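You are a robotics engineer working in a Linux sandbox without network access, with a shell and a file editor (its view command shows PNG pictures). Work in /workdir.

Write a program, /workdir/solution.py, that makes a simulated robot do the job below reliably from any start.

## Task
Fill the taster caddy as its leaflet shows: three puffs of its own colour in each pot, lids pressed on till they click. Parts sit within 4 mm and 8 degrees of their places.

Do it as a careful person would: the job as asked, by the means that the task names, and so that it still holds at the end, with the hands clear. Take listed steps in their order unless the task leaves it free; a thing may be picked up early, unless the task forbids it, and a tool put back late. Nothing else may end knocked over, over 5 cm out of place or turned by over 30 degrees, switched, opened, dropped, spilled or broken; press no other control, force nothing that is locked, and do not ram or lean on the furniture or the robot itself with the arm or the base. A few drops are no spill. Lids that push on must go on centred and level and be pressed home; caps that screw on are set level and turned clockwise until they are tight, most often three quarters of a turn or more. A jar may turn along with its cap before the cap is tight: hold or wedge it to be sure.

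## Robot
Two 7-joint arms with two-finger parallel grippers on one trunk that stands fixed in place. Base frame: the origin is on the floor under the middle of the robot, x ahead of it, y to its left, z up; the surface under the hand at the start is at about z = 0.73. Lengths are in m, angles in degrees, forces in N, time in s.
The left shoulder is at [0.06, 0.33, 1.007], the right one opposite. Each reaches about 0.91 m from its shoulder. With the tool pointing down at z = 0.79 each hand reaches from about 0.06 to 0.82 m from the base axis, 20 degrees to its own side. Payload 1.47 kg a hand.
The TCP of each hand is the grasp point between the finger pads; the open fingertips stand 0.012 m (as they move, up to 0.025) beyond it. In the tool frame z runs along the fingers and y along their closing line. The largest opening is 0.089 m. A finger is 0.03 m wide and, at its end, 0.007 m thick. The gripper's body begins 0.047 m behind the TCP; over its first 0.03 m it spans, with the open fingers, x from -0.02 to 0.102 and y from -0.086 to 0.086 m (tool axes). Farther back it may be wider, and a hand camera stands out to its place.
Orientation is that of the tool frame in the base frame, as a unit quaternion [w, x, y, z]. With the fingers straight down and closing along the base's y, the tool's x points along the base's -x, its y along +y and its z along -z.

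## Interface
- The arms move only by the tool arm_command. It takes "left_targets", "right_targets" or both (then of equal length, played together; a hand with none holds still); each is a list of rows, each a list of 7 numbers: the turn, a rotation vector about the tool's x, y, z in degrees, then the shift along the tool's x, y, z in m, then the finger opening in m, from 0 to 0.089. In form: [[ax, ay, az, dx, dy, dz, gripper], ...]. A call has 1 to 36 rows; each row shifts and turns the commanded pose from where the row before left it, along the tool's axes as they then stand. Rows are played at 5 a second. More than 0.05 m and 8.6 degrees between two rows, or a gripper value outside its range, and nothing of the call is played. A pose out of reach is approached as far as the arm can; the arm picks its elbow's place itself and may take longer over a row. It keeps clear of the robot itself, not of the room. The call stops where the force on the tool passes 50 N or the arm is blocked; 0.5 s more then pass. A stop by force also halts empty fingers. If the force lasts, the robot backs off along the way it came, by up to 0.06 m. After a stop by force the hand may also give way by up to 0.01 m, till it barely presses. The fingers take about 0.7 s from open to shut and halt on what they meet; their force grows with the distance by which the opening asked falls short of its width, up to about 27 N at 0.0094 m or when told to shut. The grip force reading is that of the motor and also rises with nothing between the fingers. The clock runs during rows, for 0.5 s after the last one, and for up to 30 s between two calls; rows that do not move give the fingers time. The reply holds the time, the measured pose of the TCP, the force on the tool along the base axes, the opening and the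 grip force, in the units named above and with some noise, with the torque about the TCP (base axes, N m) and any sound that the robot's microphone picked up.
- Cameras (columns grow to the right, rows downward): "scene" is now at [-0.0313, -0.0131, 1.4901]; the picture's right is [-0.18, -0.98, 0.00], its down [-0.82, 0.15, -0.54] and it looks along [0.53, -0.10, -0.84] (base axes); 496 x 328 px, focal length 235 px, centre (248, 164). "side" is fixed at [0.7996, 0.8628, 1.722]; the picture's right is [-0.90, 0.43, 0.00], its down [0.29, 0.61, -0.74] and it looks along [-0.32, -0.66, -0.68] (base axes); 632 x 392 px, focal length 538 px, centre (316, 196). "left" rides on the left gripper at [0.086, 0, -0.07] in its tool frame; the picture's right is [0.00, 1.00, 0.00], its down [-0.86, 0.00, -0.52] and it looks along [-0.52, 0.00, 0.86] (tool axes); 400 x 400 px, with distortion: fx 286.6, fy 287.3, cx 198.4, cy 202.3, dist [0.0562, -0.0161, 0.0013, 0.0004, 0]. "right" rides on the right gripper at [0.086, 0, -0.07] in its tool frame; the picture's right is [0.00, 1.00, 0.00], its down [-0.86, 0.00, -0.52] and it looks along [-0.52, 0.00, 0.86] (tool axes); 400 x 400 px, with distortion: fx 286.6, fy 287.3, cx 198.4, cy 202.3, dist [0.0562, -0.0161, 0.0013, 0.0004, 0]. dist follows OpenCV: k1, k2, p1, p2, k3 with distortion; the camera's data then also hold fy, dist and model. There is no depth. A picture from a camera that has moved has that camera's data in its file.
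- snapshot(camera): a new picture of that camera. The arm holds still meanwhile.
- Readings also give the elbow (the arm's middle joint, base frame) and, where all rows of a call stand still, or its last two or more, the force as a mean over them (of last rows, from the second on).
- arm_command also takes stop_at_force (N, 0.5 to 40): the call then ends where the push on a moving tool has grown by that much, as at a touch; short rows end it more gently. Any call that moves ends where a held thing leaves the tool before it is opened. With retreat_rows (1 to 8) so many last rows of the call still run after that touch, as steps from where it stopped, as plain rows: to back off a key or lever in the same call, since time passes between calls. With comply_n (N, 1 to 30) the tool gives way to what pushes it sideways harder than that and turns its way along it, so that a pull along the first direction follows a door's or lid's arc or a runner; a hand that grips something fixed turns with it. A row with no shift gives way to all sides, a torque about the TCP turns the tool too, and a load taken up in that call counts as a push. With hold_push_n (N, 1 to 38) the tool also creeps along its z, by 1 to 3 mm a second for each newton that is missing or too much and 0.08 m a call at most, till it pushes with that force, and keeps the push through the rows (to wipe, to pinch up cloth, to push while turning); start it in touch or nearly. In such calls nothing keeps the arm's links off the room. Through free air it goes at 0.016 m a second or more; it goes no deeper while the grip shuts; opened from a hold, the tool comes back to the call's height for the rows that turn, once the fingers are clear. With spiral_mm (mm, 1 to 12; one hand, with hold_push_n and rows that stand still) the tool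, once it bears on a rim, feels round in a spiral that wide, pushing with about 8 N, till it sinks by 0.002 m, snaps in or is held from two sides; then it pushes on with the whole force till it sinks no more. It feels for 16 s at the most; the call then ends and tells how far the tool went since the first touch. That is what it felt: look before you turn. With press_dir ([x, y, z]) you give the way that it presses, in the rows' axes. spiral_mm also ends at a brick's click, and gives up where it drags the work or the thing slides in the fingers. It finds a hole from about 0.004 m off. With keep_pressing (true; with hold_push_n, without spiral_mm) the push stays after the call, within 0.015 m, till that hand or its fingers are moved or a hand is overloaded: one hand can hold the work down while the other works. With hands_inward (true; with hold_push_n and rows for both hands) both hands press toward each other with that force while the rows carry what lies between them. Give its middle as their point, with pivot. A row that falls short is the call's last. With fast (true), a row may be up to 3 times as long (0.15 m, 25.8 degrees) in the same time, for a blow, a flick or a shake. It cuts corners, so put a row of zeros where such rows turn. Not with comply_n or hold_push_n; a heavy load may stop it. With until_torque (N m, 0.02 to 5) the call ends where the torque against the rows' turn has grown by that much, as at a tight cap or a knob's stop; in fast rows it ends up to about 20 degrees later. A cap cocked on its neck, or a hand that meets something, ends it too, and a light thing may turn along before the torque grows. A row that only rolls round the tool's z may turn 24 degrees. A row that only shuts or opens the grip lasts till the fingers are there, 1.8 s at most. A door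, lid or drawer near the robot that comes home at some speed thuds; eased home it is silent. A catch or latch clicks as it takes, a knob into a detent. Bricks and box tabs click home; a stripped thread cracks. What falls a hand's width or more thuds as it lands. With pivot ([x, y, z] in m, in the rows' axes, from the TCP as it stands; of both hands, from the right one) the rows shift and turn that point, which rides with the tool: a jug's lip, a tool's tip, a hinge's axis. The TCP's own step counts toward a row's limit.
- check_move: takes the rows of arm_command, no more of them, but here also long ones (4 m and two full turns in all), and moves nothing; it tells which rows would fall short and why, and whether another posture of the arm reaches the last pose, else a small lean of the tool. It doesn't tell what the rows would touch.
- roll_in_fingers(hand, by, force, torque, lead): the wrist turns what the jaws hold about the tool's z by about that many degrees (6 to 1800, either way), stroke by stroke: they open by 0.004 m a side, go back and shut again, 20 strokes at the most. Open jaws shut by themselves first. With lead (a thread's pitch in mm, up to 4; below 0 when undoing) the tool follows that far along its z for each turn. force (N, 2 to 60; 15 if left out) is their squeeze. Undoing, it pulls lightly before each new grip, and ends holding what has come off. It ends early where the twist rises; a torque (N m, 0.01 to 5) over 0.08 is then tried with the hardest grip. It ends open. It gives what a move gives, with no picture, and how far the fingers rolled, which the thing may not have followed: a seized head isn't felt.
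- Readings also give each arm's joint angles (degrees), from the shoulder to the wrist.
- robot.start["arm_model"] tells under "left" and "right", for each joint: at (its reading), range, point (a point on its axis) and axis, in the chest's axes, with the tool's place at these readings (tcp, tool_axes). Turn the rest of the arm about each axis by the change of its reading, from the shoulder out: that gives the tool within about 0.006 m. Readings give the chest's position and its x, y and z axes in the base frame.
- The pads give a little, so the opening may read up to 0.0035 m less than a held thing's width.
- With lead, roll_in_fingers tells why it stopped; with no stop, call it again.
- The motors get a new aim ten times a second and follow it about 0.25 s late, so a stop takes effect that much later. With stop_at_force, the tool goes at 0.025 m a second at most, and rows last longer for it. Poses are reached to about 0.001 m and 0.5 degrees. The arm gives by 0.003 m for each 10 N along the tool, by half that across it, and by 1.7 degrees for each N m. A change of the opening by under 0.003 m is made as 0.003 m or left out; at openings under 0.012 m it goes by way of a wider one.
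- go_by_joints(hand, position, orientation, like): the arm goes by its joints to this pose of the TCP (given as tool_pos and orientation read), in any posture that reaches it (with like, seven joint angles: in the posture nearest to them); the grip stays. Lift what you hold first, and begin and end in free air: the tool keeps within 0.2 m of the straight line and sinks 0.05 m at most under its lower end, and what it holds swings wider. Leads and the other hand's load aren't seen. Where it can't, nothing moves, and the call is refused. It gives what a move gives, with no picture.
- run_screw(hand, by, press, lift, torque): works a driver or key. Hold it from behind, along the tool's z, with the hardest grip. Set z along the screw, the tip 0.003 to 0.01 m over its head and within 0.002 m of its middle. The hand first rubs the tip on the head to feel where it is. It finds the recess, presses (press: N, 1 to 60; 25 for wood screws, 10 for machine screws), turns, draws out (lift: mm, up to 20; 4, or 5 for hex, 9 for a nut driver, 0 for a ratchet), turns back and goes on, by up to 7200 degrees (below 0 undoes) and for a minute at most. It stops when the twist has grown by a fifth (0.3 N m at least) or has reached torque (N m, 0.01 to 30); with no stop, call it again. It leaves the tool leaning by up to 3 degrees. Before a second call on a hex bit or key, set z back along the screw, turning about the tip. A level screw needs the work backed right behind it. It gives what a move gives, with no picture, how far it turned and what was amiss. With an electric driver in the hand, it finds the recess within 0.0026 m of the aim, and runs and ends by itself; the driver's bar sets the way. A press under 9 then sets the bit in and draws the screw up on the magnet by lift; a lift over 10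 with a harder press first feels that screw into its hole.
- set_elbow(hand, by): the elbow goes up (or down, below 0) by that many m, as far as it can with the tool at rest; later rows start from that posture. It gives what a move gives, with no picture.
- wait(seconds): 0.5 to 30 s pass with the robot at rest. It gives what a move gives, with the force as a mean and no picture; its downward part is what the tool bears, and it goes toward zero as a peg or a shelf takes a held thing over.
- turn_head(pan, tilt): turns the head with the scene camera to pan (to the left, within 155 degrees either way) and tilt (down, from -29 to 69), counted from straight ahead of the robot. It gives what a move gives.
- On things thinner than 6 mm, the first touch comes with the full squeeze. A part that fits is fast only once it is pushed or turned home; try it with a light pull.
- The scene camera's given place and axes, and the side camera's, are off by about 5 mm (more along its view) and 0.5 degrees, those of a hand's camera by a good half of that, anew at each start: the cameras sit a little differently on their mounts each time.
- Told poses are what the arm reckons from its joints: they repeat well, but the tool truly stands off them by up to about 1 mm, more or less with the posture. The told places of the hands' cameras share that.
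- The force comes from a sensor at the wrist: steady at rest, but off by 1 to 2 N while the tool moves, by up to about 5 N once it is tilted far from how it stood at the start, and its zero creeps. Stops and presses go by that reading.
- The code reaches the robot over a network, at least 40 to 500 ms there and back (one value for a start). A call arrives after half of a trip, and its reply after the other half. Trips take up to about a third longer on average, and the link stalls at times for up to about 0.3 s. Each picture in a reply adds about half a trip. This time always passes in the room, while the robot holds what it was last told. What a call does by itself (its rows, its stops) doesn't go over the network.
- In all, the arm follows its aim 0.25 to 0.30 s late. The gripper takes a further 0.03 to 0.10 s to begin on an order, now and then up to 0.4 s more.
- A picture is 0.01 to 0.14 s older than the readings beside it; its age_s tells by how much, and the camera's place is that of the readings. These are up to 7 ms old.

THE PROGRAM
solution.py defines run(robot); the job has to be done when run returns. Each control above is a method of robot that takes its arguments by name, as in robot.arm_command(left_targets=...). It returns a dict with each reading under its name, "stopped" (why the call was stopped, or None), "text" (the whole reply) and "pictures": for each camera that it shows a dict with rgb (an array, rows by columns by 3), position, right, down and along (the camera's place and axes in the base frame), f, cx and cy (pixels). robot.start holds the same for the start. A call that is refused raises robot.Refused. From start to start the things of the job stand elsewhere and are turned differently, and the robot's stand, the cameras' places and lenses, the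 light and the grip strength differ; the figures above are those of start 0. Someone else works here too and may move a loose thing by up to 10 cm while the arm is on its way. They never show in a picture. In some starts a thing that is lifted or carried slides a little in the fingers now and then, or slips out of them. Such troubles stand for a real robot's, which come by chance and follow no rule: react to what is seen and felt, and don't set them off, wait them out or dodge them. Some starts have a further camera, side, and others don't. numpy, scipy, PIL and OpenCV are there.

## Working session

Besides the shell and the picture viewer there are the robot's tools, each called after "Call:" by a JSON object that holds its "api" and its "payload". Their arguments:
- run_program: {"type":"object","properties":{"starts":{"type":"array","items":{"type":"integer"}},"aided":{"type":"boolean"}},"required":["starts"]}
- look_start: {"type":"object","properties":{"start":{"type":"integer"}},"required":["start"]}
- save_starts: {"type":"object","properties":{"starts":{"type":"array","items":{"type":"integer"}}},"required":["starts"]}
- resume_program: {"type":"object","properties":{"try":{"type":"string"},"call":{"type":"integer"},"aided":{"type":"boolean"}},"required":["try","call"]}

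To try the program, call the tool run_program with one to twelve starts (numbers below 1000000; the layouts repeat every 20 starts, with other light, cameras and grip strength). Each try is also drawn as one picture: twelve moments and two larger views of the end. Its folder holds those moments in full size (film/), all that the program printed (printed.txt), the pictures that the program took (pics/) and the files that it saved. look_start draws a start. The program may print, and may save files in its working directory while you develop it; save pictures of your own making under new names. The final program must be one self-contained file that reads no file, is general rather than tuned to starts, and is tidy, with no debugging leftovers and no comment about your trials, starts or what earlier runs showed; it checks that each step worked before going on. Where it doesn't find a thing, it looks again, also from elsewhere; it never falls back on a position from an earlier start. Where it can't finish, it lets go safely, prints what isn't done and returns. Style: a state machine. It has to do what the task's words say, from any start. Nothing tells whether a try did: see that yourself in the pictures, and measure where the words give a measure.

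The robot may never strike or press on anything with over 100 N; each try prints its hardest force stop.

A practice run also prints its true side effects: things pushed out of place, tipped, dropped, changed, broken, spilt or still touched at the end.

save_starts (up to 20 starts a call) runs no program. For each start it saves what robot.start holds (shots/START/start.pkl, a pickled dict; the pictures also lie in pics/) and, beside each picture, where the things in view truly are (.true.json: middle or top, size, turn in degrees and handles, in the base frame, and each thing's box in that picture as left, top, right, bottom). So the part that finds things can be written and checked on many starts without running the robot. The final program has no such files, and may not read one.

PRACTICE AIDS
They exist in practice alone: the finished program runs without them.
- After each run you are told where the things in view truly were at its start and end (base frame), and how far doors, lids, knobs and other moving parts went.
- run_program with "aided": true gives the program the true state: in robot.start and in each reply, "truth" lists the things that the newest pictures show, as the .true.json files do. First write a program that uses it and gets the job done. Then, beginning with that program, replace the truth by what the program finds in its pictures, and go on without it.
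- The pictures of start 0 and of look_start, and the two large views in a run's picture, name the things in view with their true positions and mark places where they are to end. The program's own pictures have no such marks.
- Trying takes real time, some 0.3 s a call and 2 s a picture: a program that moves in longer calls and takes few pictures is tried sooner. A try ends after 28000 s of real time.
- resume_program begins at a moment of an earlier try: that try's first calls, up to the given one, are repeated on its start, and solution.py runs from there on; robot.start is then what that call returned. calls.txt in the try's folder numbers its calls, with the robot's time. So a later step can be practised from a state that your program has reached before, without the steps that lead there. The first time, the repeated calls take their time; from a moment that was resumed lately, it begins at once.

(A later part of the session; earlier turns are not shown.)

Call:
{"api": "run_program", "payload": {"starts": [124,125,126,127,128,129,130,131,132,133,134,135], "aided": false}}

```text
start 124: the program ran to its end; ended at 834 s after 696 calls; force stops 0; side effects: none; picture: runs/042_start124/film.png
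truly, at the start (base frame, m): cheese pot middle [0.392, -0.036, 0.756], turned 36.0 degrees; cheese puff middle [0.49, 0.407, 0.75], turned 48.0 degrees; cheese puff middle [0.449, 0.355, 0.75], turned -173.0 degrees; cheese puff middle [0.517, 0.369, 0.75], turned 59.0 degrees; chilli pot middle [0.403, -0.129, 0.756], turned -60.0 degrees; chilli puff middle [0.481, 0.342, 0.75], turned 155.0 degrees; chilli puff middle [0.464, 0.297, 0.75], turned 119.0 degrees; chilli puff middle [0.522, 0.325, 0.75], turned -62.0 degrees; seaweed pot middle [0.444, -0.31, 0.756], turned -73.0 degrees; seaweed puff middle [0.551, 0.394, 0.75], turned 173.0 degrees; seaweed puff middle [0.572, 0.335, 0.75], turned 153.0 degrees; seaweed puff middle [0.53, 0.283, 0.75], turned -161.0 degrees; taster sign middle [0.624, -0.18, 0.773], turned -90.0 degrees; yellow pot lid middle [0.649, -0.303, 0.743], turned 146.0 degrees; red pot lid middle [0.533, -0.205, 0.743], turned -90.0 degrees; green pot lid middle [0.533, -0.295, 0.743], turned -90.0 degrees
truly, at the end (base frame, m): cheese pot middle [0.526, 0.148, 0.76], turned 67.0 degrees; cheese puff middle [0.514, 0.148, 0.754], turned -37.0 degrees; cheese puff middle [0.536, 0.14, 0.754], turned 91.0 degrees; cheese puff middle [0.527, 0.158, 0.753], turned 59.0 degrees; chilli pot middle [0.526, 0.07, 0.76], turned -60.0 degrees; chilli puff middle [0.537, 0.073, 0.754], turned -26.0 degrees; chilli puff middle [0.527, 0.059, 0.753], turned 127.0 degrees; chilli puff middle [0.514, 0.067, 0.754], turned -12.0 degrees; seaweed pot middle [0.526, -0.006, 0.76], turned -56.0 degrees; seaweed puff middle [0.534, -0.001, 0.753], turned 90.0 degrees; seaweed puff middle [0.529, -0.016, 0.754], turned -14.0 degrees; seaweed puff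 middle [0.516, -0.004, 0.753], turned 66.0 degrees; taster sign middle [0.583, 0.071, 0.777], turned -90.0 degrees; yellow pot lid middle [0.526, 0.148, 0.775], turned 167.0 degrees; red pot lid middle [0.526, 0.07, 0.775], turned -80.0 degrees; green pot lid middle [0.526, -0.006, 0.775], turned -60.0 degrees
GRASP, the green pot: it is not seen where it was measured
The caddy is filled.

start 125: the program ran to its end; ended at 939 s after 714 calls; force stops 0; side effects: none; picture: runs/042_start125/film.png
truly, at the start (base frame, m): cheese pot middle [0.311, -0.159, 0.756], turned 158.0 degrees; cheese puff middle [0.44, 0.457, 0.75], turned 48.0 degrees; cheese puff middle [0.399, 0.405, 0.75], turned -173.0 degrees; cheese puff middle [0.467, 0.419, 0.75], turned 59.0 degrees; chilli pot middle [0.402, -0.146, 0.756], turned -112.0 degrees; chilli puff middle [0.431, 0.392, 0.75], turned 155.0 degrees; chilli puff middle [0.414, 0.347, 0.75], turned 119.0 degrees; chilli puff middle [0.472, 0.375, 0.75], turned -62.0 degrees; seaweed pot middle [0.377, -0.266, 0.756], turned -109.0 degrees; seaweed puff middle [0.501, 0.444, 0.75], turned 173.0 degrees; seaweed puff middle [0.522, 0.385, 0.75], turned 153.0 degrees; seaweed puff middle [0.48, 0.333, 0.75], turned -161.0 degrees; taster sign middle [0.574, -0.13, 0.773], turned -90.0 degrees; yellow pot lid middle [0.632, -0.157, 0.741], turned -77.0 degrees; red pot lid middle [0.506, -0.162, 0.743], turned 111.0 degrees; green pot lid middle [0.483, -0.245, 0.743], turned -90.0 degrees
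truly, at the end (base frame, m): cheese pot middle [0.475, 0.197, 0.76], turned 180.0 degrees; cheese puff middle [0.473, 0.208, 0.754], turned -32.0 degrees; cheese puff middle [0.469, 0.188, 0.753], turned -148.0 degrees; cheese puff middle [0.486, 0.194, 0.753], turned -42.0 degrees; chilli pot middle [0.477, 0.12, 0.76], turned -113.0 degrees; chilli puff middle [0.469, 0.113, 0.754], turned 97.0 degrees; chilli puff middle [0.485, 0.116, 0.754], turned 95.0 degrees; chilli puff middle [0.474, 0.13, 0.754], turned 35.0 degrees; seaweed pot middle [0.475, 0.044, 0.76], turned -90.0 degrees; seaweed puff middle [0.481, 0.034, 0.753], turned -62.0 degrees; seaweed puff middle [0.475, 0.049, 0.753], turned 14.0 degrees; seaweed puff middle [0.464, 0.037, 0.754], turned 54.0 degrees; taster sign middle [0.532, 0.121, 0.777], turned -90.0 degrees; yellow pot lid middle [0.475, 0.197, 0.775], turned -64.0 degrees; red pot lid middle [0.477, 0.12, 0.775], turned 91.0 degrees; green pot lid middle [0.475, 0.044, 0.775], turned -80.0 degrees
The caddy is filled.

start 126: the program ran to its end; ended at 1030 s after 679 calls; force stops 0; side effects: none; picture: runs/042_start126/film.png
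truly, at the start (base frame, m): cheese pot middle [0.296, -0.063, 0.756], turned 46.0 degrees; cheese puff middle [0.39, 0.457, 0.75], turned 49.0 degrees; cheese puff middle [0.349, 0.405, 0.75], turned -173.0 degrees; cheese puff middle [0.417, 0.419, 0.75], turned 59.0 degrees; chilli pot middle [0.549, -0.028, 0.756], turned 142.0 degrees; chilli puff middle [0.381, 0.392, 0.75], turned 155.0 degrees; chilli puff middle [0.364, 0.347, 0.75], turned 119.0 degrees; chilli puff middle [0.422, 0.375, 0.75], turned -62.0 degrees; seaweed pot middle [0.303, -0.162, 0.756], turned 14.0 degrees; seaweed puff middle [0.451, 0.444, 0.75], turned 173.0 degrees; seaweed puff middle [0.471, 0.385, 0.75], turned 153.0 degrees; seaweed puff middle [0.43, 0.333, 0.75], turned -161.0 degrees; taster sign middle [0.524, -0.13, 0.773], turned -90.0 degrees; yellow pot lid middle [0.241, -0.248, 0.743], turned 54.0 degrees; red pot lid middle [0.421, -0.054, 0.743], turned -178.0 degrees; green pot lid middle [0.433, -0.245, 0.743], turned -90.0 degrees
truly, at the end (base frame, m): cheese pot middle [0.425, 0.197, 0.76], turned 87.0 degrees; cheese puff middle [0.414, 0.196, 0.754], turned -27.0 degrees; cheese puff middle [0.431, 0.204, 0.754], turned 63.0 degrees; cheese puff middle [0.429, 0.188, 0.754], turned 52.0 degrees; chilli pot middle [0.426, 0.121, 0.76], turned 152.0 degrees; chilli puff middle [0.438, 0.121, 0.754], turned 66.0 degrees; chilli puff middle [0.418, 0.13, 0.753], turned 143.0 degrees; chilli puff middle [0.424, 0.112, 0.754], turned -7.0 degrees; seaweed pot middle [0.425, 0.044, 0.76], turned 15.0 degrees; seaweed puff middle [0.424, 0.034, 0.753], turned 51.0 degrees; seaweed puff middle [0.435, 0.05, 0.754], turned -18.0 degrees; seaweed puff middle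 [0.417, 0.052, 0.753], turned -44.0 degrees; taster sign middle [0.481, 0.121, 0.777], turned -90.0 degrees; yellow pot lid middle [0.425, 0.197, 0.775], turned 103.0 degrees; red pot lid middle [0.426, 0.121, 0.775], turned 162.0 degrees; green pot lid middle [0.425, 0.044, 0.775], turned -70.0 degrees
The caddy is filled.

start 127: the program ran to its end; ended at 844 s after 687 calls; force stops 0; side effects: none; picture: runs/042_start127/film.png
truly, at the start (base frame, m): cheese pot middle [0.23, 0.096, 0.753], turned 84.0 degrees; cheese puff middle [0.39, 0.407, 0.75], turned 48.0 degrees; cheese puff middle [0.349, 0.355, 0.75], turned -173.0 degrees; cheese puff middle [0.417, 0.369, 0.75], turned 59.0 degrees; chilli pot middle [0.279, -0.132, 0.756], turned 39.0 degrees; chilli puff middle [0.381, 0.342, 0.75], turned 155.0 degrees; chilli puff middle [0.364, 0.297, 0.75], turned 119.0 degrees; chilli puff middle [0.422, 0.325, 0.75], turned -62.0 degrees; seaweed pot middle [0.362, -0.283, 0.756], turned 178.0 degrees; seaweed puff middle [0.451, 0.394, 0.75], turned 173.0 degrees; seaweed puff middle [0.472, 0.335, 0.75], turned 153.0 degrees; seaweed puff middle [0.43, 0.283, 0.75], turned -161.0 degrees; taster sign middle [0.524, -0.18, 0.773], turned -90.0 degrees; yellow pot lid middle [0.256, -0.014, 0.743], turned -62.0 degrees; red pot lid middle [0.433, -0.205, 0.743], turned -90.0 degrees; green pot lid middle [0.433, -0.295, 0.743], turned -90.0 degrees
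truly, at the end (base frame, m): cheese pot middle [0.426, 0.147, 0.76], turned 116.0 degrees; cheese puff middle [0.431, 0.156, 0.754], turned -40.0 degrees; cheese puff middle [0.416, 0.147, 0.753], turned -145.0 degrees; cheese puff middle [0.427, 0.136, 0.753], turned -55.0 degrees; chilli pot middle [0.426, 0.069, 0.76], turned 46.0 degrees; chilli puff middle [0.435, 0.076, 0.753], turned 22.0 degrees; chilli puff middle [0.426, 0.057, 0.754], turned 63.0 degrees; chilli puff middle [0.419, 0.072, 0.756], turned -163.0 degrees; seaweed pot middle [0.426, -0.006, 0.76], turned -163.0 degrees; seaweed puff middle [0.415, -0.006, 0.754], turned 143.0 degrees; seaweed puff middle [0.431, 0.002, 0.754], turned -6.0 degrees; seaweed puff middle [0.431, -0.014, 0.754], turned 119.0 degrees; taster sign middle [0.483, 0.07, 0.777], turned -90.0 degrees; yellow pot lid middle [0.426, 0.147, 0.775], turned -33.0 degrees; red pot lid middle [0.426, 0.069, 0.775], turned -79.0 degrees; green pot lid middle [0.426, -0.006, 0.775], turned -70.0 degrees
CARRY, the red pot: it slipped out of the fingers
The caddy is filled.

start 128: the program ran to its end; ended at 846 s after 700 calls; force stops 0; side effects: none; picture: runs/042_start128/film.png
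truly, at the start (base frame, m): cheese pot middle [0.32, 0.093, 0.756], turned -2.0 degrees; cheese puff middle [0.44, 0.357, 0.75], turned 48.0 degrees; cheese puff middle [0.399, 0.305, 0.75], turned -173.0 degrees; cheese puff middle [0.467, 0.319, 0.75], turned 59.0 degrees; chilli pot middle [0.636, -0.292, 0.753], turned 165.0 degrees; chilli puff middle [0.431, 0.292, 0.75], turned 155.0 degrees; chilli puff middle [0.414, 0.247, 0.75], turned 119.0 degrees; chilli puff middle [0.472, 0.275, 0.75], turned -62.0 degrees; seaweed pot middle [0.349, -0.369, 0.756], turned -145.0 degrees; seaweed puff middle [0.501, 0.344, 0.75], turned 173.0 degrees; seaweed puff middle [0.521, 0.285, 0.75], turned 153.0 degrees; seaweed puff middle [0.48, 0.233, 0.75], turned -161.0 degrees; taster sign middle [0.574, -0.23, 0.773], turned -90.0 degrees; yellow pot lid middle [0.313, 0.002, 0.743], turned 59.0 degrees; red pot lid middle [0.47, -0.221, 0.743], turned 165.0 degrees; green pot lid middle [0.483, -0.345, 0.743], turned -90.0 degrees
truly, at the end (base frame, m): cheese pot middle [0.476, 0.097, 0.76], turned 6.0 degrees; cheese puff middle [0.486, 0.096, 0.753], turned -122.0 degrees; cheese puff middle [0.471, 0.088, 0.753], turned 115.0 degrees; cheese puff middle [0.471, 0.107, 0.754], turned 34.0 degrees; chilli pot middle [0.475, 0.02, 0.76], turned -163.0 degrees; chilli puff middle [0.464, 0.023, 0.754], turned 118.0 degrees; chilli puff middle [0.48, 0.031, 0.754], turned 90.0 degrees; chilli puff middle [0.484, 0.015, 0.754], turned -141.0 degrees; seaweed pot middle [0.475, -0.055, 0.76], turned -105.0 degrees; seaweed puff middle [0.485, -0.063, 0.753], turned -29.0 degrees; seaweed puff middle [0.481, -0.044, 0.755], turned 55.0 degrees; seaweed puff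 middle [0.463, -0.057, 0.754], turned 113.0 degrees; taster sign middle [0.534, 0.02, 0.777], turned -90.0 degrees; yellow pot lid middle [0.476, 0.097, 0.775], turned 79.0 degrees; red pot lid middle [0.475, 0.02, 0.775], turned -175.0 degrees; green pot lid middle [0.475, -0.055, 0.775], turned -61.0 degrees
The caddy is filled.

start 129: the program ran to its end; ended at 911 s after 686 calls; force stops 0; side effects: none; picture: runs/042_start129/film.png
truly, at the start (base frame, m): cheese pot middle [0.324, -0.472, 0.753], turned -108.0 degrees; cheese puff middle [0.44, 0.307, 0.75], turned 48.0 degrees; cheese puff middle [0.399, 0.255, 0.75], turned -173.0 degrees; cheese puff middle [0.467, 0.269, 0.75], turned 59.0 degrees; chilli pot middle [0.554, -0.366, 0.756], turned 2.0 degrees; chilli puff middle [0.431, 0.242, 0.75], turned 155.0 degrees; chilli puff middle [0.414, 0.197, 0.75], turned 119.0 degrees; chilli puff middle [0.472, 0.225, 0.75], turned -62.0 degrees; seaweed pot middle [0.364, -0.386, 0.756], turned -142.0 degrees; seaweed puff middle [0.501, 0.294, 0.75], turned 173.0 degrees; seaweed puff middle [0.521, 0.235, 0.75], turned 153.0 degrees; seaweed puff middle [0.48, 0.183, 0.75], turned -161.0 degrees; taster sign middle [0.574, -0.28, 0.773], turned -90.0 degrees; yellow pot lid middle [0.334, -0.021, 0.743], turned 176.0 degrees; red pot lid middle [0.32, -0.301, 0.743], turned 93.0 degrees; green pot lid middle [0.483, -0.395, 0.743], turned -90.0 degrees
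truly, at the end (base frame, m): cheese pot middle [0.476, 0.046, 0.76], turned -39.0 degrees; cheese puff middle [0.484, 0.053, 0.753], turned -118.0 degrees; cheese puff middle [0.475, 0.035, 0.753], turned 124.0 degrees; cheese puff middle [0.468, 0.054, 0.754], turned 10.0 degrees; chilli pot middle [0.476, -0.03, 0.76], turned 34.0 degrees; chilli puff middle [0.471, -0.02, 0.753], turned 98.0 degrees; chilli puff middle [0.467, -0.035, 0.753], turned -116.0 degrees; chilli puff middle [0.486, -0.034, 0.753], turned 54.0 degrees; seaweed pot middle [0.475, -0.107, 0.76], turned -103.0 degrees; seaweed puff middle [0.477, -0.114, 0.753], turned 117.0 degrees; seaweed puff middle [0.481, -0.097, 0.754], turned -15.0 degrees; seaweed puff middle [0.464, -0.104, 0.754], turned 113.0 degrees; taster sign middle [0.533, -0.031, 0.777], turned -91.0 degrees; yellow pot lid middle [0.476, 0.046, 0.775], turned -165.0 degrees; red pot lid middle [0.476, -0.03, 0.775], turned 113.0 degrees; green pot lid middle [0.475, -0.107, 0.775], turned -50.0 degrees
The caddy is filled.

start 130: the program ran to its end; ended at 860 s after 685 calls; force stops 0; side effects: none; picture: runs/042_start130/film.png
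truly, at the start (base frame, m): cheese pot middle [0.402, -0.065, 0.756], turned -55.0 degrees; cheese puff middle [0.49, 0.407, 0.75], turned 49.0 degrees; cheese puff middle [0.449, 0.355, 0.75], turned -173.0 degrees; cheese puff middle [0.517, 0.369, 0.75], turned 59.0 degrees; chilli pot middle [0.44, -0.172, 0.756], turned 143.0 degrees; chilli puff middle [0.481, 0.342, 0.75], turned 155.0 degrees; chilli puff middle [0.464, 0.297, 0.75], turned 119.0 degrees; chilli puff middle [0.522, 0.325, 0.75], turned -62.0 degrees; seaweed pot middle [0.433, -0.295, 0.756], turned -90.0 degrees; seaweed puff middle [0.551, 0.394, 0.75], turned 173.0 degrees; seaweed puff middle [0.571, 0.335, 0.75], turned 153.0 degrees; seaweed puff middle [0.53, 0.283, 0.75], turned -161.0 degrees; taster sign middle [0.624, -0.18, 0.773], turned -90.0 degrees; yellow pot lid middle [0.622, -0.269, 0.743], turned -85.0 degrees; red pot lid middle [0.354, -0.332, 0.743], turned 86.0 degrees; green pot lid middle [0.524, -0.288, 0.743], turned -36.0 degrees
truly, at the end (base frame, m): cheese pot middle [0.525, 0.147, 0.76], turned -26.0 degrees; cheese puff middle [0.514, 0.142, 0.754], turned -18.0 degrees; cheese puff middle [0.524, 0.156, 0.753], turned 29.0 degrees; cheese puff middle [0.536, 0.14, 0.753], turned 143.0 degrees; chilli pot middle [0.525, 0.07, 0.76], turned 154.0 degrees; chilli puff middle [0.534, 0.065, 0.753], turned 91.0 degrees; chilli puff middle [0.529, 0.082, 0.754], turned 93.0 degrees; chilli puff middle [0.513, 0.069, 0.754], turned -143.0 degrees; seaweed pot middle [0.525, -0.006, 0.76], turned -68.0 degrees; seaweed puff middle [0.535, -0.005, 0.753], turned -80.0 degrees; seaweed puff middle [0.518, -0.015, 0.754], turned -22.0 degrees; seaweed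 puff middle [0.52, 0.004, 0.754], turned 90.0 degrees; taster sign middle [0.582, 0.07, 0.777], turned -91.0 degrees; yellow pot lid middle [0.525, 0.147, 0.775], turned 135.0 degrees; red pot lid middle [0.525, 0.07, 0.775], turned 115.0 degrees; green pot lid middle [0.525, -0.006, 0.775], turned -15.0 degrees
The caddy is filled.

start 131: the program ran to its end; ended at 1015 s after 664 calls; force stops 0; side effects: none; picture: runs/042_start131/film.png
truly, at the start (base frame, m): cheese pot middle [0.426, -0.152, 0.756], turned 7.0 degrees; cheese puff middle [0.54, 0.357, 0.75], turned 48.0 degrees; cheese puff middle [0.499, 0.305, 0.75], turned -173.0 degrees; cheese puff middle [0.567, 0.319, 0.75], turned 59.0 degrees; chilli pot middle [0.419, -0.06, 0.756], turned -38.0 degrees; chilli puff middle [0.531, 0.292, 0.75], turned 155.0 degrees; chilli puff middle [0.514, 0.247, 0.75], turned 119.0 degrees; chilli puff middle [0.572, 0.275, 0.75], turned -62.0 degrees; seaweed pot middle [0.495, -0.366, 0.756], turned 61.0 degrees; seaweed puff middle [0.601, 0.344, 0.75], turned 173.0 degrees; seaweed puff middle [0.621, 0.285, 0.75], turned 153.0 degrees; seaweed puff middle [0.58, 0.233, 0.75], turned -161.0 degrees; taster sign middle [0.674, -0.23, 0.773], turned -90.0 degrees; yellow pot lid middle [0.663, -0.324, 0.743], turned 21.0 degrees; red pot lid middle [0.615, -0.16, 0.743], turned -125.0 degrees; green pot lid middle [0.524, -0.27, 0.743], turned 84.0 degrees
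truly, at the end (base frame, m): cheese pot middle [0.574, 0.096, 0.76], turned 19.0 degrees; cheese puff middle [0.564, 0.096, 0.754], turned -31.0 degrees; cheese puff middle [0.58, 0.104, 0.754], turned 58.0 degrees; cheese puff middle [0.58, 0.088, 0.754], turned 49.0 degrees; chilli pot middle [0.575, 0.02, 0.76], turned -45.0 degrees; chilli puff middle [0.578, 0.031, 0.754], turned 109.0 degrees; chilli puff middle [0.58, 0.009, 0.754], turned 114.0 degrees; chilli puff middle [0.565, 0.019, 0.754], turned -12.0 degrees; seaweed pot middle [0.575, -0.056, 0.76], turned 91.0 degrees; seaweed puff middle [0.582, -0.048, 0.753], turned 147.0 degrees; seaweed puff middle [0.578, -0.065, 0.753], turned -41.0 degrees; seaweed puff middle [0.565, -0.054, 0.753], turned 172.0 degrees; taster sign middle [0.632, 0.021, 0.777], turned -90.0 degrees; yellow pot lid middle [0.574, 0.096, 0.775], turned 41.0 degrees; red pot lid middle [0.575, 0.02, 0.775], turned -115.0 degrees; green pot lid middle [0.575, -0.056, 0.775], turned 104.0 degrees
The caddy is filled.

start 132: the program ran to its end; ended at 1057 s after 696 calls; force stops 0; side effects: none; picture: runs/042_start132/film.png
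truly, at the start (base frame, m): cheese pot middle [0.405, -0.24, 0.756], turned -143.0 degrees; cheese puff middle [0.49, 0.307, 0.75], turned 48.0 degrees; cheese puff middle [0.449, 0.255, 0.75], turned -173.0 degrees; cheese puff middle [0.517, 0.269, 0.75], turned 59.0 degrees; chilli pot middle [0.619, -0.44, 0.756], turned -166.0 degrees; chilli puff middle [0.481, 0.242, 0.75], turned 155.0 degrees; chilli puff middle [0.464, 0.197, 0.75], turned 119.0 degrees; chilli puff middle [0.522, 0.225, 0.75], turned -62.0 degrees; seaweed pot middle [0.422, -0.321, 0.756], turned 0.0 degrees; seaweed puff middle [0.551, 0.294, 0.75], turned 173.0 degrees; seaweed puff middle [0.571, 0.235, 0.75], turned 153.0 degrees; seaweed puff middle [0.53, 0.183, 0.75], turned -161.0 degrees; taster sign middle [0.624, -0.28, 0.773], turned -90.0 degrees; yellow pot lid middle [0.366, -0.019, 0.743], turned 159.0 degrees; red pot lid middle [0.375, -0.141, 0.743], turned -122.0 degrees; green pot lid middle [0.533, -0.395, 0.743], turned -90.0 degrees
truly, at the end (base frame, m): cheese pot middle [0.525, 0.046, 0.76], turned -113.0 degrees; cheese puff middle [0.53, 0.056, 0.754], turned -41.0 degrees; cheese puff middle [0.514, 0.047, 0.754], turned 77.0 degrees; cheese puff middle [0.53, 0.035, 0.754], turned 33.0 degrees; chilli pot middle [0.526, -0.03, 0.76], turned -127.0 degrees; chilli puff middle [0.516, -0.038, 0.753], turned -141.0 degrees; chilli puff middle [0.521, -0.019, 0.754], turned 91.0 degrees; chilli puff middle [0.535, -0.036, 0.753], turned 158.0 degrees; seaweed pot middle [0.526, -0.106, 0.76], turned 30.0 degrees; seaweed puff middle [0.53, -0.094, 0.754], turned 144.0 degrees; seaweed puff middle [0.529, -0.112, 0.756], turned -26.0 degrees; seaweed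 puff middle [0.515, -0.105, 0.754], turned 118.0 degrees; taster sign middle [0.583, -0.029, 0.777], turned -90.0 degrees; yellow pot lid middle [0.525, 0.046, 0.775], turned 180.0 degrees; red pot lid middle [0.526, -0.03, 0.775], turned -123.0 degrees; green pot lid middle [0.526, -0.106, 0.775], turned -50.0 degrees
The caddy is filled.

start 133: the program ran to its end; ended at 1029 s after 714 calls; force stops 0; side effects: none; picture: runs/042_start133/film.png
truly, at the start (base frame, m): cheese pot middle [0.271, -0.019, 0.756], turned -25.0 degrees; cheese puff middle [0.39, 0.307, 0.75], turned 48.0 degrees; cheese puff middle [0.349, 0.255, 0.75], turned -173.0 degrees; cheese puff middle [0.417, 0.269, 0.75], turned 59.0 degrees; chilli pot middle [0.306, -0.137, 0.756], turned 36.0 degrees; chilli puff middle [0.381, 0.242, 0.75], turned 155.0 degrees; chilli puff middle [0.364, 0.197, 0.75], turned 119.0 degrees; chilli puff middle [0.422, 0.225, 0.75], turned -62.0 degrees; seaweed pot middle [0.405, -0.324, 0.756], turned 81.0 degrees; seaweed puff middle [0.451, 0.294, 0.75], turned 173.0 degrees; seaweed puff middle [0.471, 0.235, 0.75], turned 153.0 degrees; seaweed puff middle [0.43, 0.183, 0.75], turned -161.0 degrees; taster sign middle [0.524, -0.28, 0.773], turned -90.0 degrees; yellow pot lid middle [0.297, -0.296, 0.743], turned 88.0 degrees; red pot lid middle [0.561, -0.179, 0.743], turned -72.0 degrees; green pot lid middle [0.433, -0.395, 0.743], turned -90.0 degrees
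truly, at the end (base frame, m): cheese pot middle [0.426, 0.046, 0.76], turned -4.0 degrees; cheese puff middle [0.431, 0.037, 0.753], turned -17.0 degrees; cheese puff middle [0.415, 0.042, 0.754], turned 25.0 degrees; cheese puff middle [0.424, 0.055, 0.756], turned 12.0 degrees; chilli pot middle [0.426, -0.03, 0.76], turned 25.0 degrees; chilli puff middle [0.419, -0.04, 0.753], turned -129.0 degrees; chilli puff middle [0.423, -0.025, 0.753], turned 74.0 degrees; chilli puff middle [0.438, -0.032, 0.753], turned 175.0 degrees; seaweed pot middle [0.425, -0.106, 0.76], turned 111.0 degrees; seaweed puff middle [0.427, -0.116, 0.753], turned 131.0 degrees; seaweed puff middle [0.428, -0.095, 0.754], turned -15.0 degrees; seaweed puff middle [0.413, -0.105, 0.754], turned 92.0 degrees; taster sign middle [0.483, -0.03, 0.777], turned -91.0 degrees; yellow pot lid middle [0.426, 0.046, 0.775], turned 120.0 degrees; red pot lid middle [0.426, -0.03, 0.775], turned -52.0 degrees; green pot lid middle [0.425, -0.106, 0.775], turned -50.0 degrees
The caddy is filled.

start 134: the program ran to its end; ended at 833 s after 693 calls; force stops 0; side effects: none; picture: runs/042_start134/film.png
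truly, at the start (base frame, m): cheese pot middle [0.554, -0.421, 0.754], turned 130.0 degrees; cheese puff middle [0.59, 0.357, 0.75], turned 49.0 degrees; cheese puff middle [0.549, 0.305, 0.75], turned -173.0 degrees; cheese puff middle [0.617, 0.319, 0.75], turned 59.0 degrees; chilli pot middle [0.437, -0.32, 0.755], turned 176.0 degrees; chilli puff middle [0.581, 0.292, 0.75], turned 155.0 degrees; chilli puff middle [0.564, 0.247, 0.75], turned 119.0 degrees; chilli puff middle [0.622, 0.275, 0.75], turned -62.0 degrees; seaweed pot middle [0.55, -0.323, 0.756], turned 85.0 degrees; seaweed puff middle [0.651, 0.344, 0.75], turned 173.0 degrees; seaweed puff middle [0.671, 0.285, 0.75], turned 153.0 degrees; seaweed puff middle [0.63, 0.233, 0.75], turned -161.0 degrees; taster sign middle [0.724, -0.23, 0.773], turned -90.0 degrees; yellow pot lid middle [0.454, -0.107, 0.743], turned -102.0 degrees; red pot lid middle [0.713, -0.368, 0.743], turned -166.0 degrees; green pot lid middle [0.633, -0.345, 0.743], turned -90.0 degrees
truly, at the end (base frame, m): cheese pot middle [0.626, 0.097, 0.76], turned -139.0 degrees; cheese puff middle [0.63, 0.107, 0.754], turned -34.0 degrees; cheese puff middle [0.614, 0.096, 0.754], turned 61.0 degrees; cheese puff middle [0.629, 0.086, 0.754], turned 69.0 degrees; chilli pot middle [0.626, 0.021, 0.76], turned -105.0 degrees; chilli puff middle [0.629, 0.011, 0.754], turned 120.0 degrees; chilli puff middle [0.631, 0.027, 0.754], turned 101.0 degrees; chilli puff middle [0.617, 0.021, 0.754], turned -14.0 degrees; seaweed puff middle [0.614, -0.056, 0.754], turned 151.0 degrees; seaweed puff middle [0.63, -0.065, 0.754], turned 4.0 degrees; seaweed puff middle [0.631, -0.046, 0.754], turned 129.0 degrees; taster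 sign middle [0.682, 0.02, 0.777], turned -90.0 degrees; yellow pot lid middle [0.626, 0.097, 0.775], turned -72.0 degrees; red pot lid middle [0.626, 0.021, 0.775], turned -136.0 degrees; green pot lid middle [0.626, -0.055, 0.775], turned -61.0 degrees; shallow pink bowl middle [0.608, 0.295, 0.76], turned -90.0 degrees
The caddy is filled.

start 135: the program ran to its end; ended at 921 s after 674 calls; force stops 0; side effects: none; picture: runs/042_start135/film.png
truly, at the start (base frame, m): cheese pot middle [0.35, -0.09, 0.756], turned 177.0 degrees; cheese puff middle [0.49, 0.257, 0.75], turned 48.0 degrees; cheese puff middle [0.449, 0.205, 0.75], turned -173.0 degrees; cheese puff middle [0.517, 0.219, 0.75], turned 59.0 degrees; chilli pot middle [0.605, -0.425, 0.756], turned 94.0 degrees; chilli puff middle [0.481, 0.192, 0.75], turned 155.0 degrees; chilli puff middle [0.464, 0.147, 0.75], turned 119.0 degrees; chilli puff middle [0.522, 0.175, 0.75], turned -62.0 degrees; seaweed pot middle [0.401, -0.467, 0.756], turned -64.0 degrees; seaweed puff middle [0.551, 0.244, 0.75], turned 173.0 degrees; seaweed puff middle [0.571, 0.185, 0.75], turned 153.0 degrees; seaweed puff middle [0.53, 0.133, 0.75], turned -161.0 degrees; taster sign middle [0.624, -0.33, 0.773], turned -90.0 degrees; yellow pot lid middle [0.368, -0.32, 0.743], turned 144.0 degrees; red pot lid middle [0.42, -0.193, 0.743], turned -178.0 degrees; green pot lid middle [0.508, -0.469, 0.743], turned 97.0 degrees
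truly, at the end (base frame, m): cheese pot middle [0.525, -0.004, 0.76], turned -161.0 degrees; cheese puff middle [0.528, -0.015, 0.754], turned -49.0 degrees; cheese puff middle [0.515, -0.004, 0.754], turned 69.0 degrees; cheese puff middle [0.533, 0.003, 0.753], turned 140.0 degrees; chilli pot middle [0.526, -0.081, 0.76], turned 134.0 degrees; chilli puff middle [0.537, -0.079, 0.753], turned 171.0 degrees; chilli puff middle [0.522, -0.071, 0.753], turned -161.0 degrees; chilli puff middle [0.522, -0.092, 0.754], turned 147.0 degrees; seaweed pot middle [0.526, -0.157, 0.76], turned -23.0 degrees; seaweed puff middle [0.531, -0.148, 0.754], turned 132.0 degrees; seaweed puff middle [0.53, -0.166, 0.754], turned -17.0 degrees; seaweed puff middle [0.515, -0.157, 0.754], turned 107.0 degrees; taster sign middle [0.581, -0.081, 0.777], turned -90.0 degrees; yellow pot lid middle [0.525, -0.004, 0.775], turned -176.0 degrees; red pot lid middle [0.526, -0.081, 0.775], turned -178.0 degrees; green pot lid middle [0.526, -0.157, 0.775], turned 136.0 degrees
The caddy is filled.
```

```bash
cd /workdir; python3 - <<'E'
import glob,cv2,numpy as np
ims=[]
for s in range(124,136):
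    f=sorted(glob.glob(f'runs/042_start{s}/pics/*_left.png')+glob.glob(f'runs/042_start{s}/pics/*_right.png'))[-1]
    im=cv2.imread(f)[::-1,::-1].copy(); cv2.putText(im,str(s),(4,16),0,0.55,(0,255,255),2); ims.append(im)
cv2.imwrite('/tmp/v/m.png',np.vstack([np.hstack(ims[i:i+4]) for i in (0,4,8)]))
E
```

```text
(no output)
```

View /tmp/v/m.png

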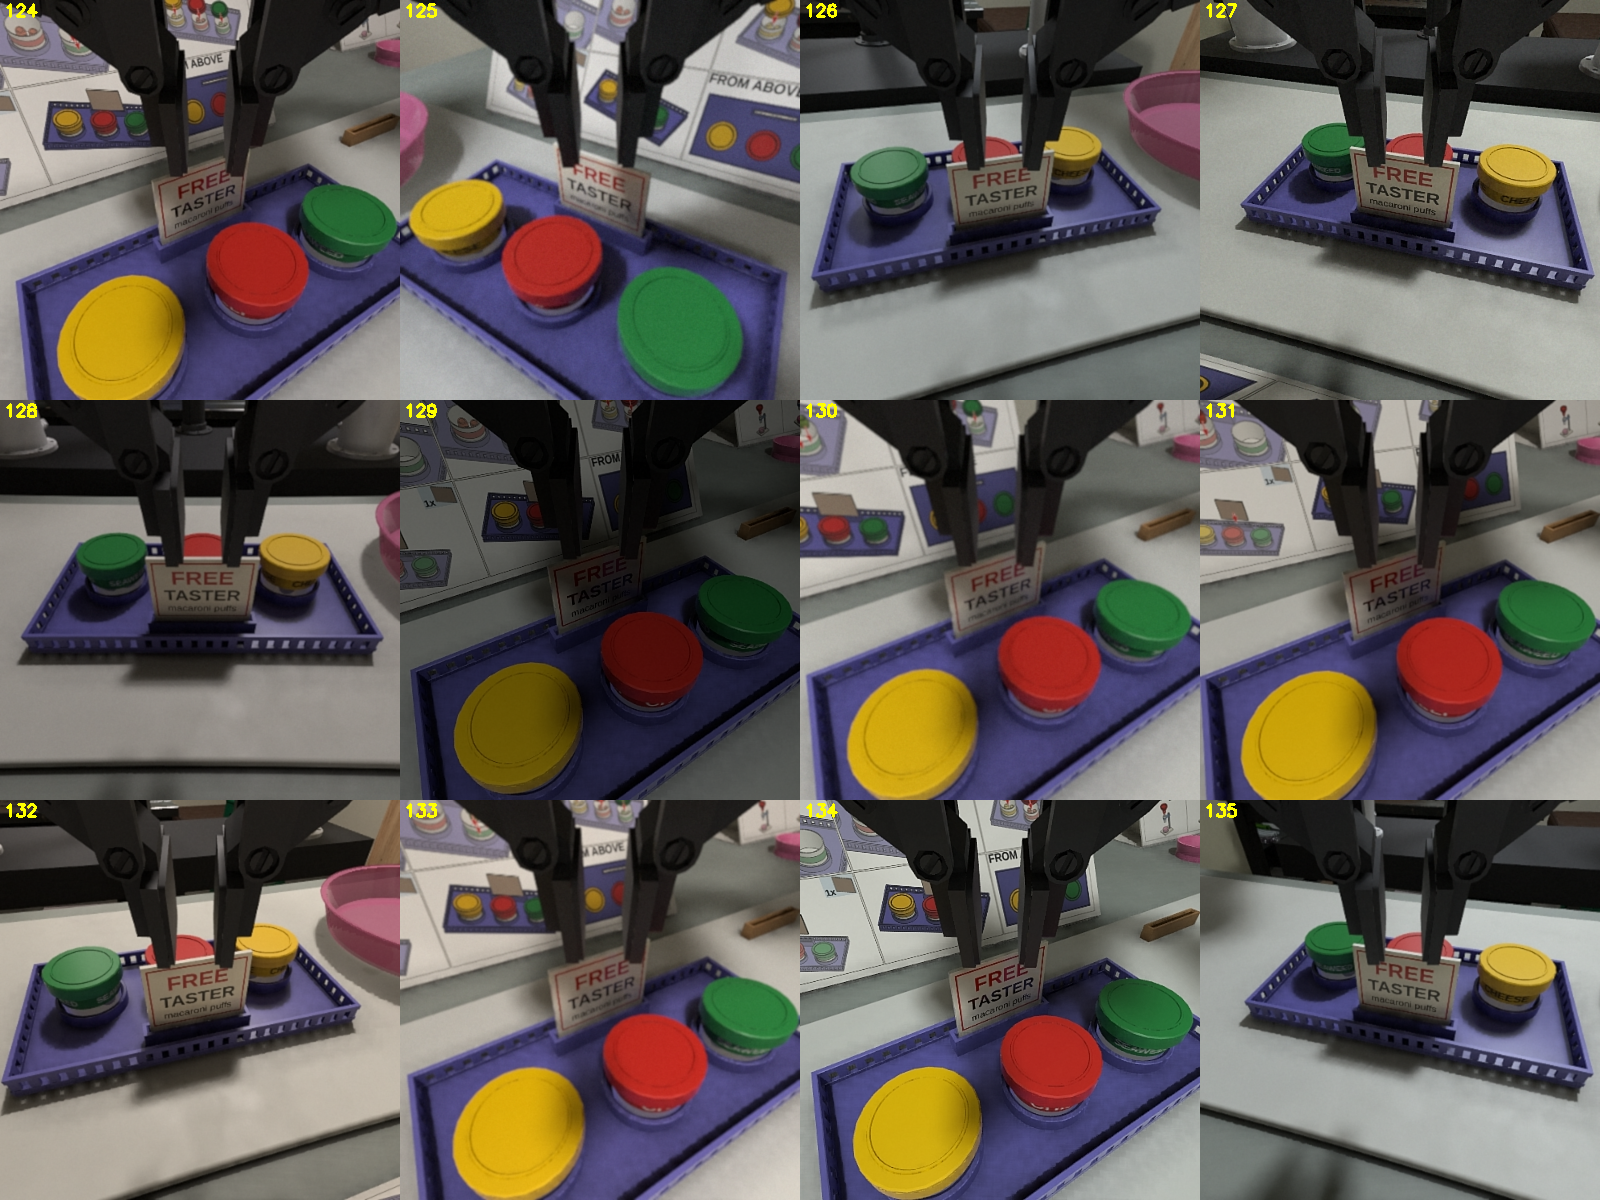

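```bash
cd /workdir && cmp solution.py dev/final_v3.py && echo same && wc -l solution.py && ls
```

```text
same
1722 solution.py
build.sh
dev
pics
runs
shots
solution.py
src
start0
```

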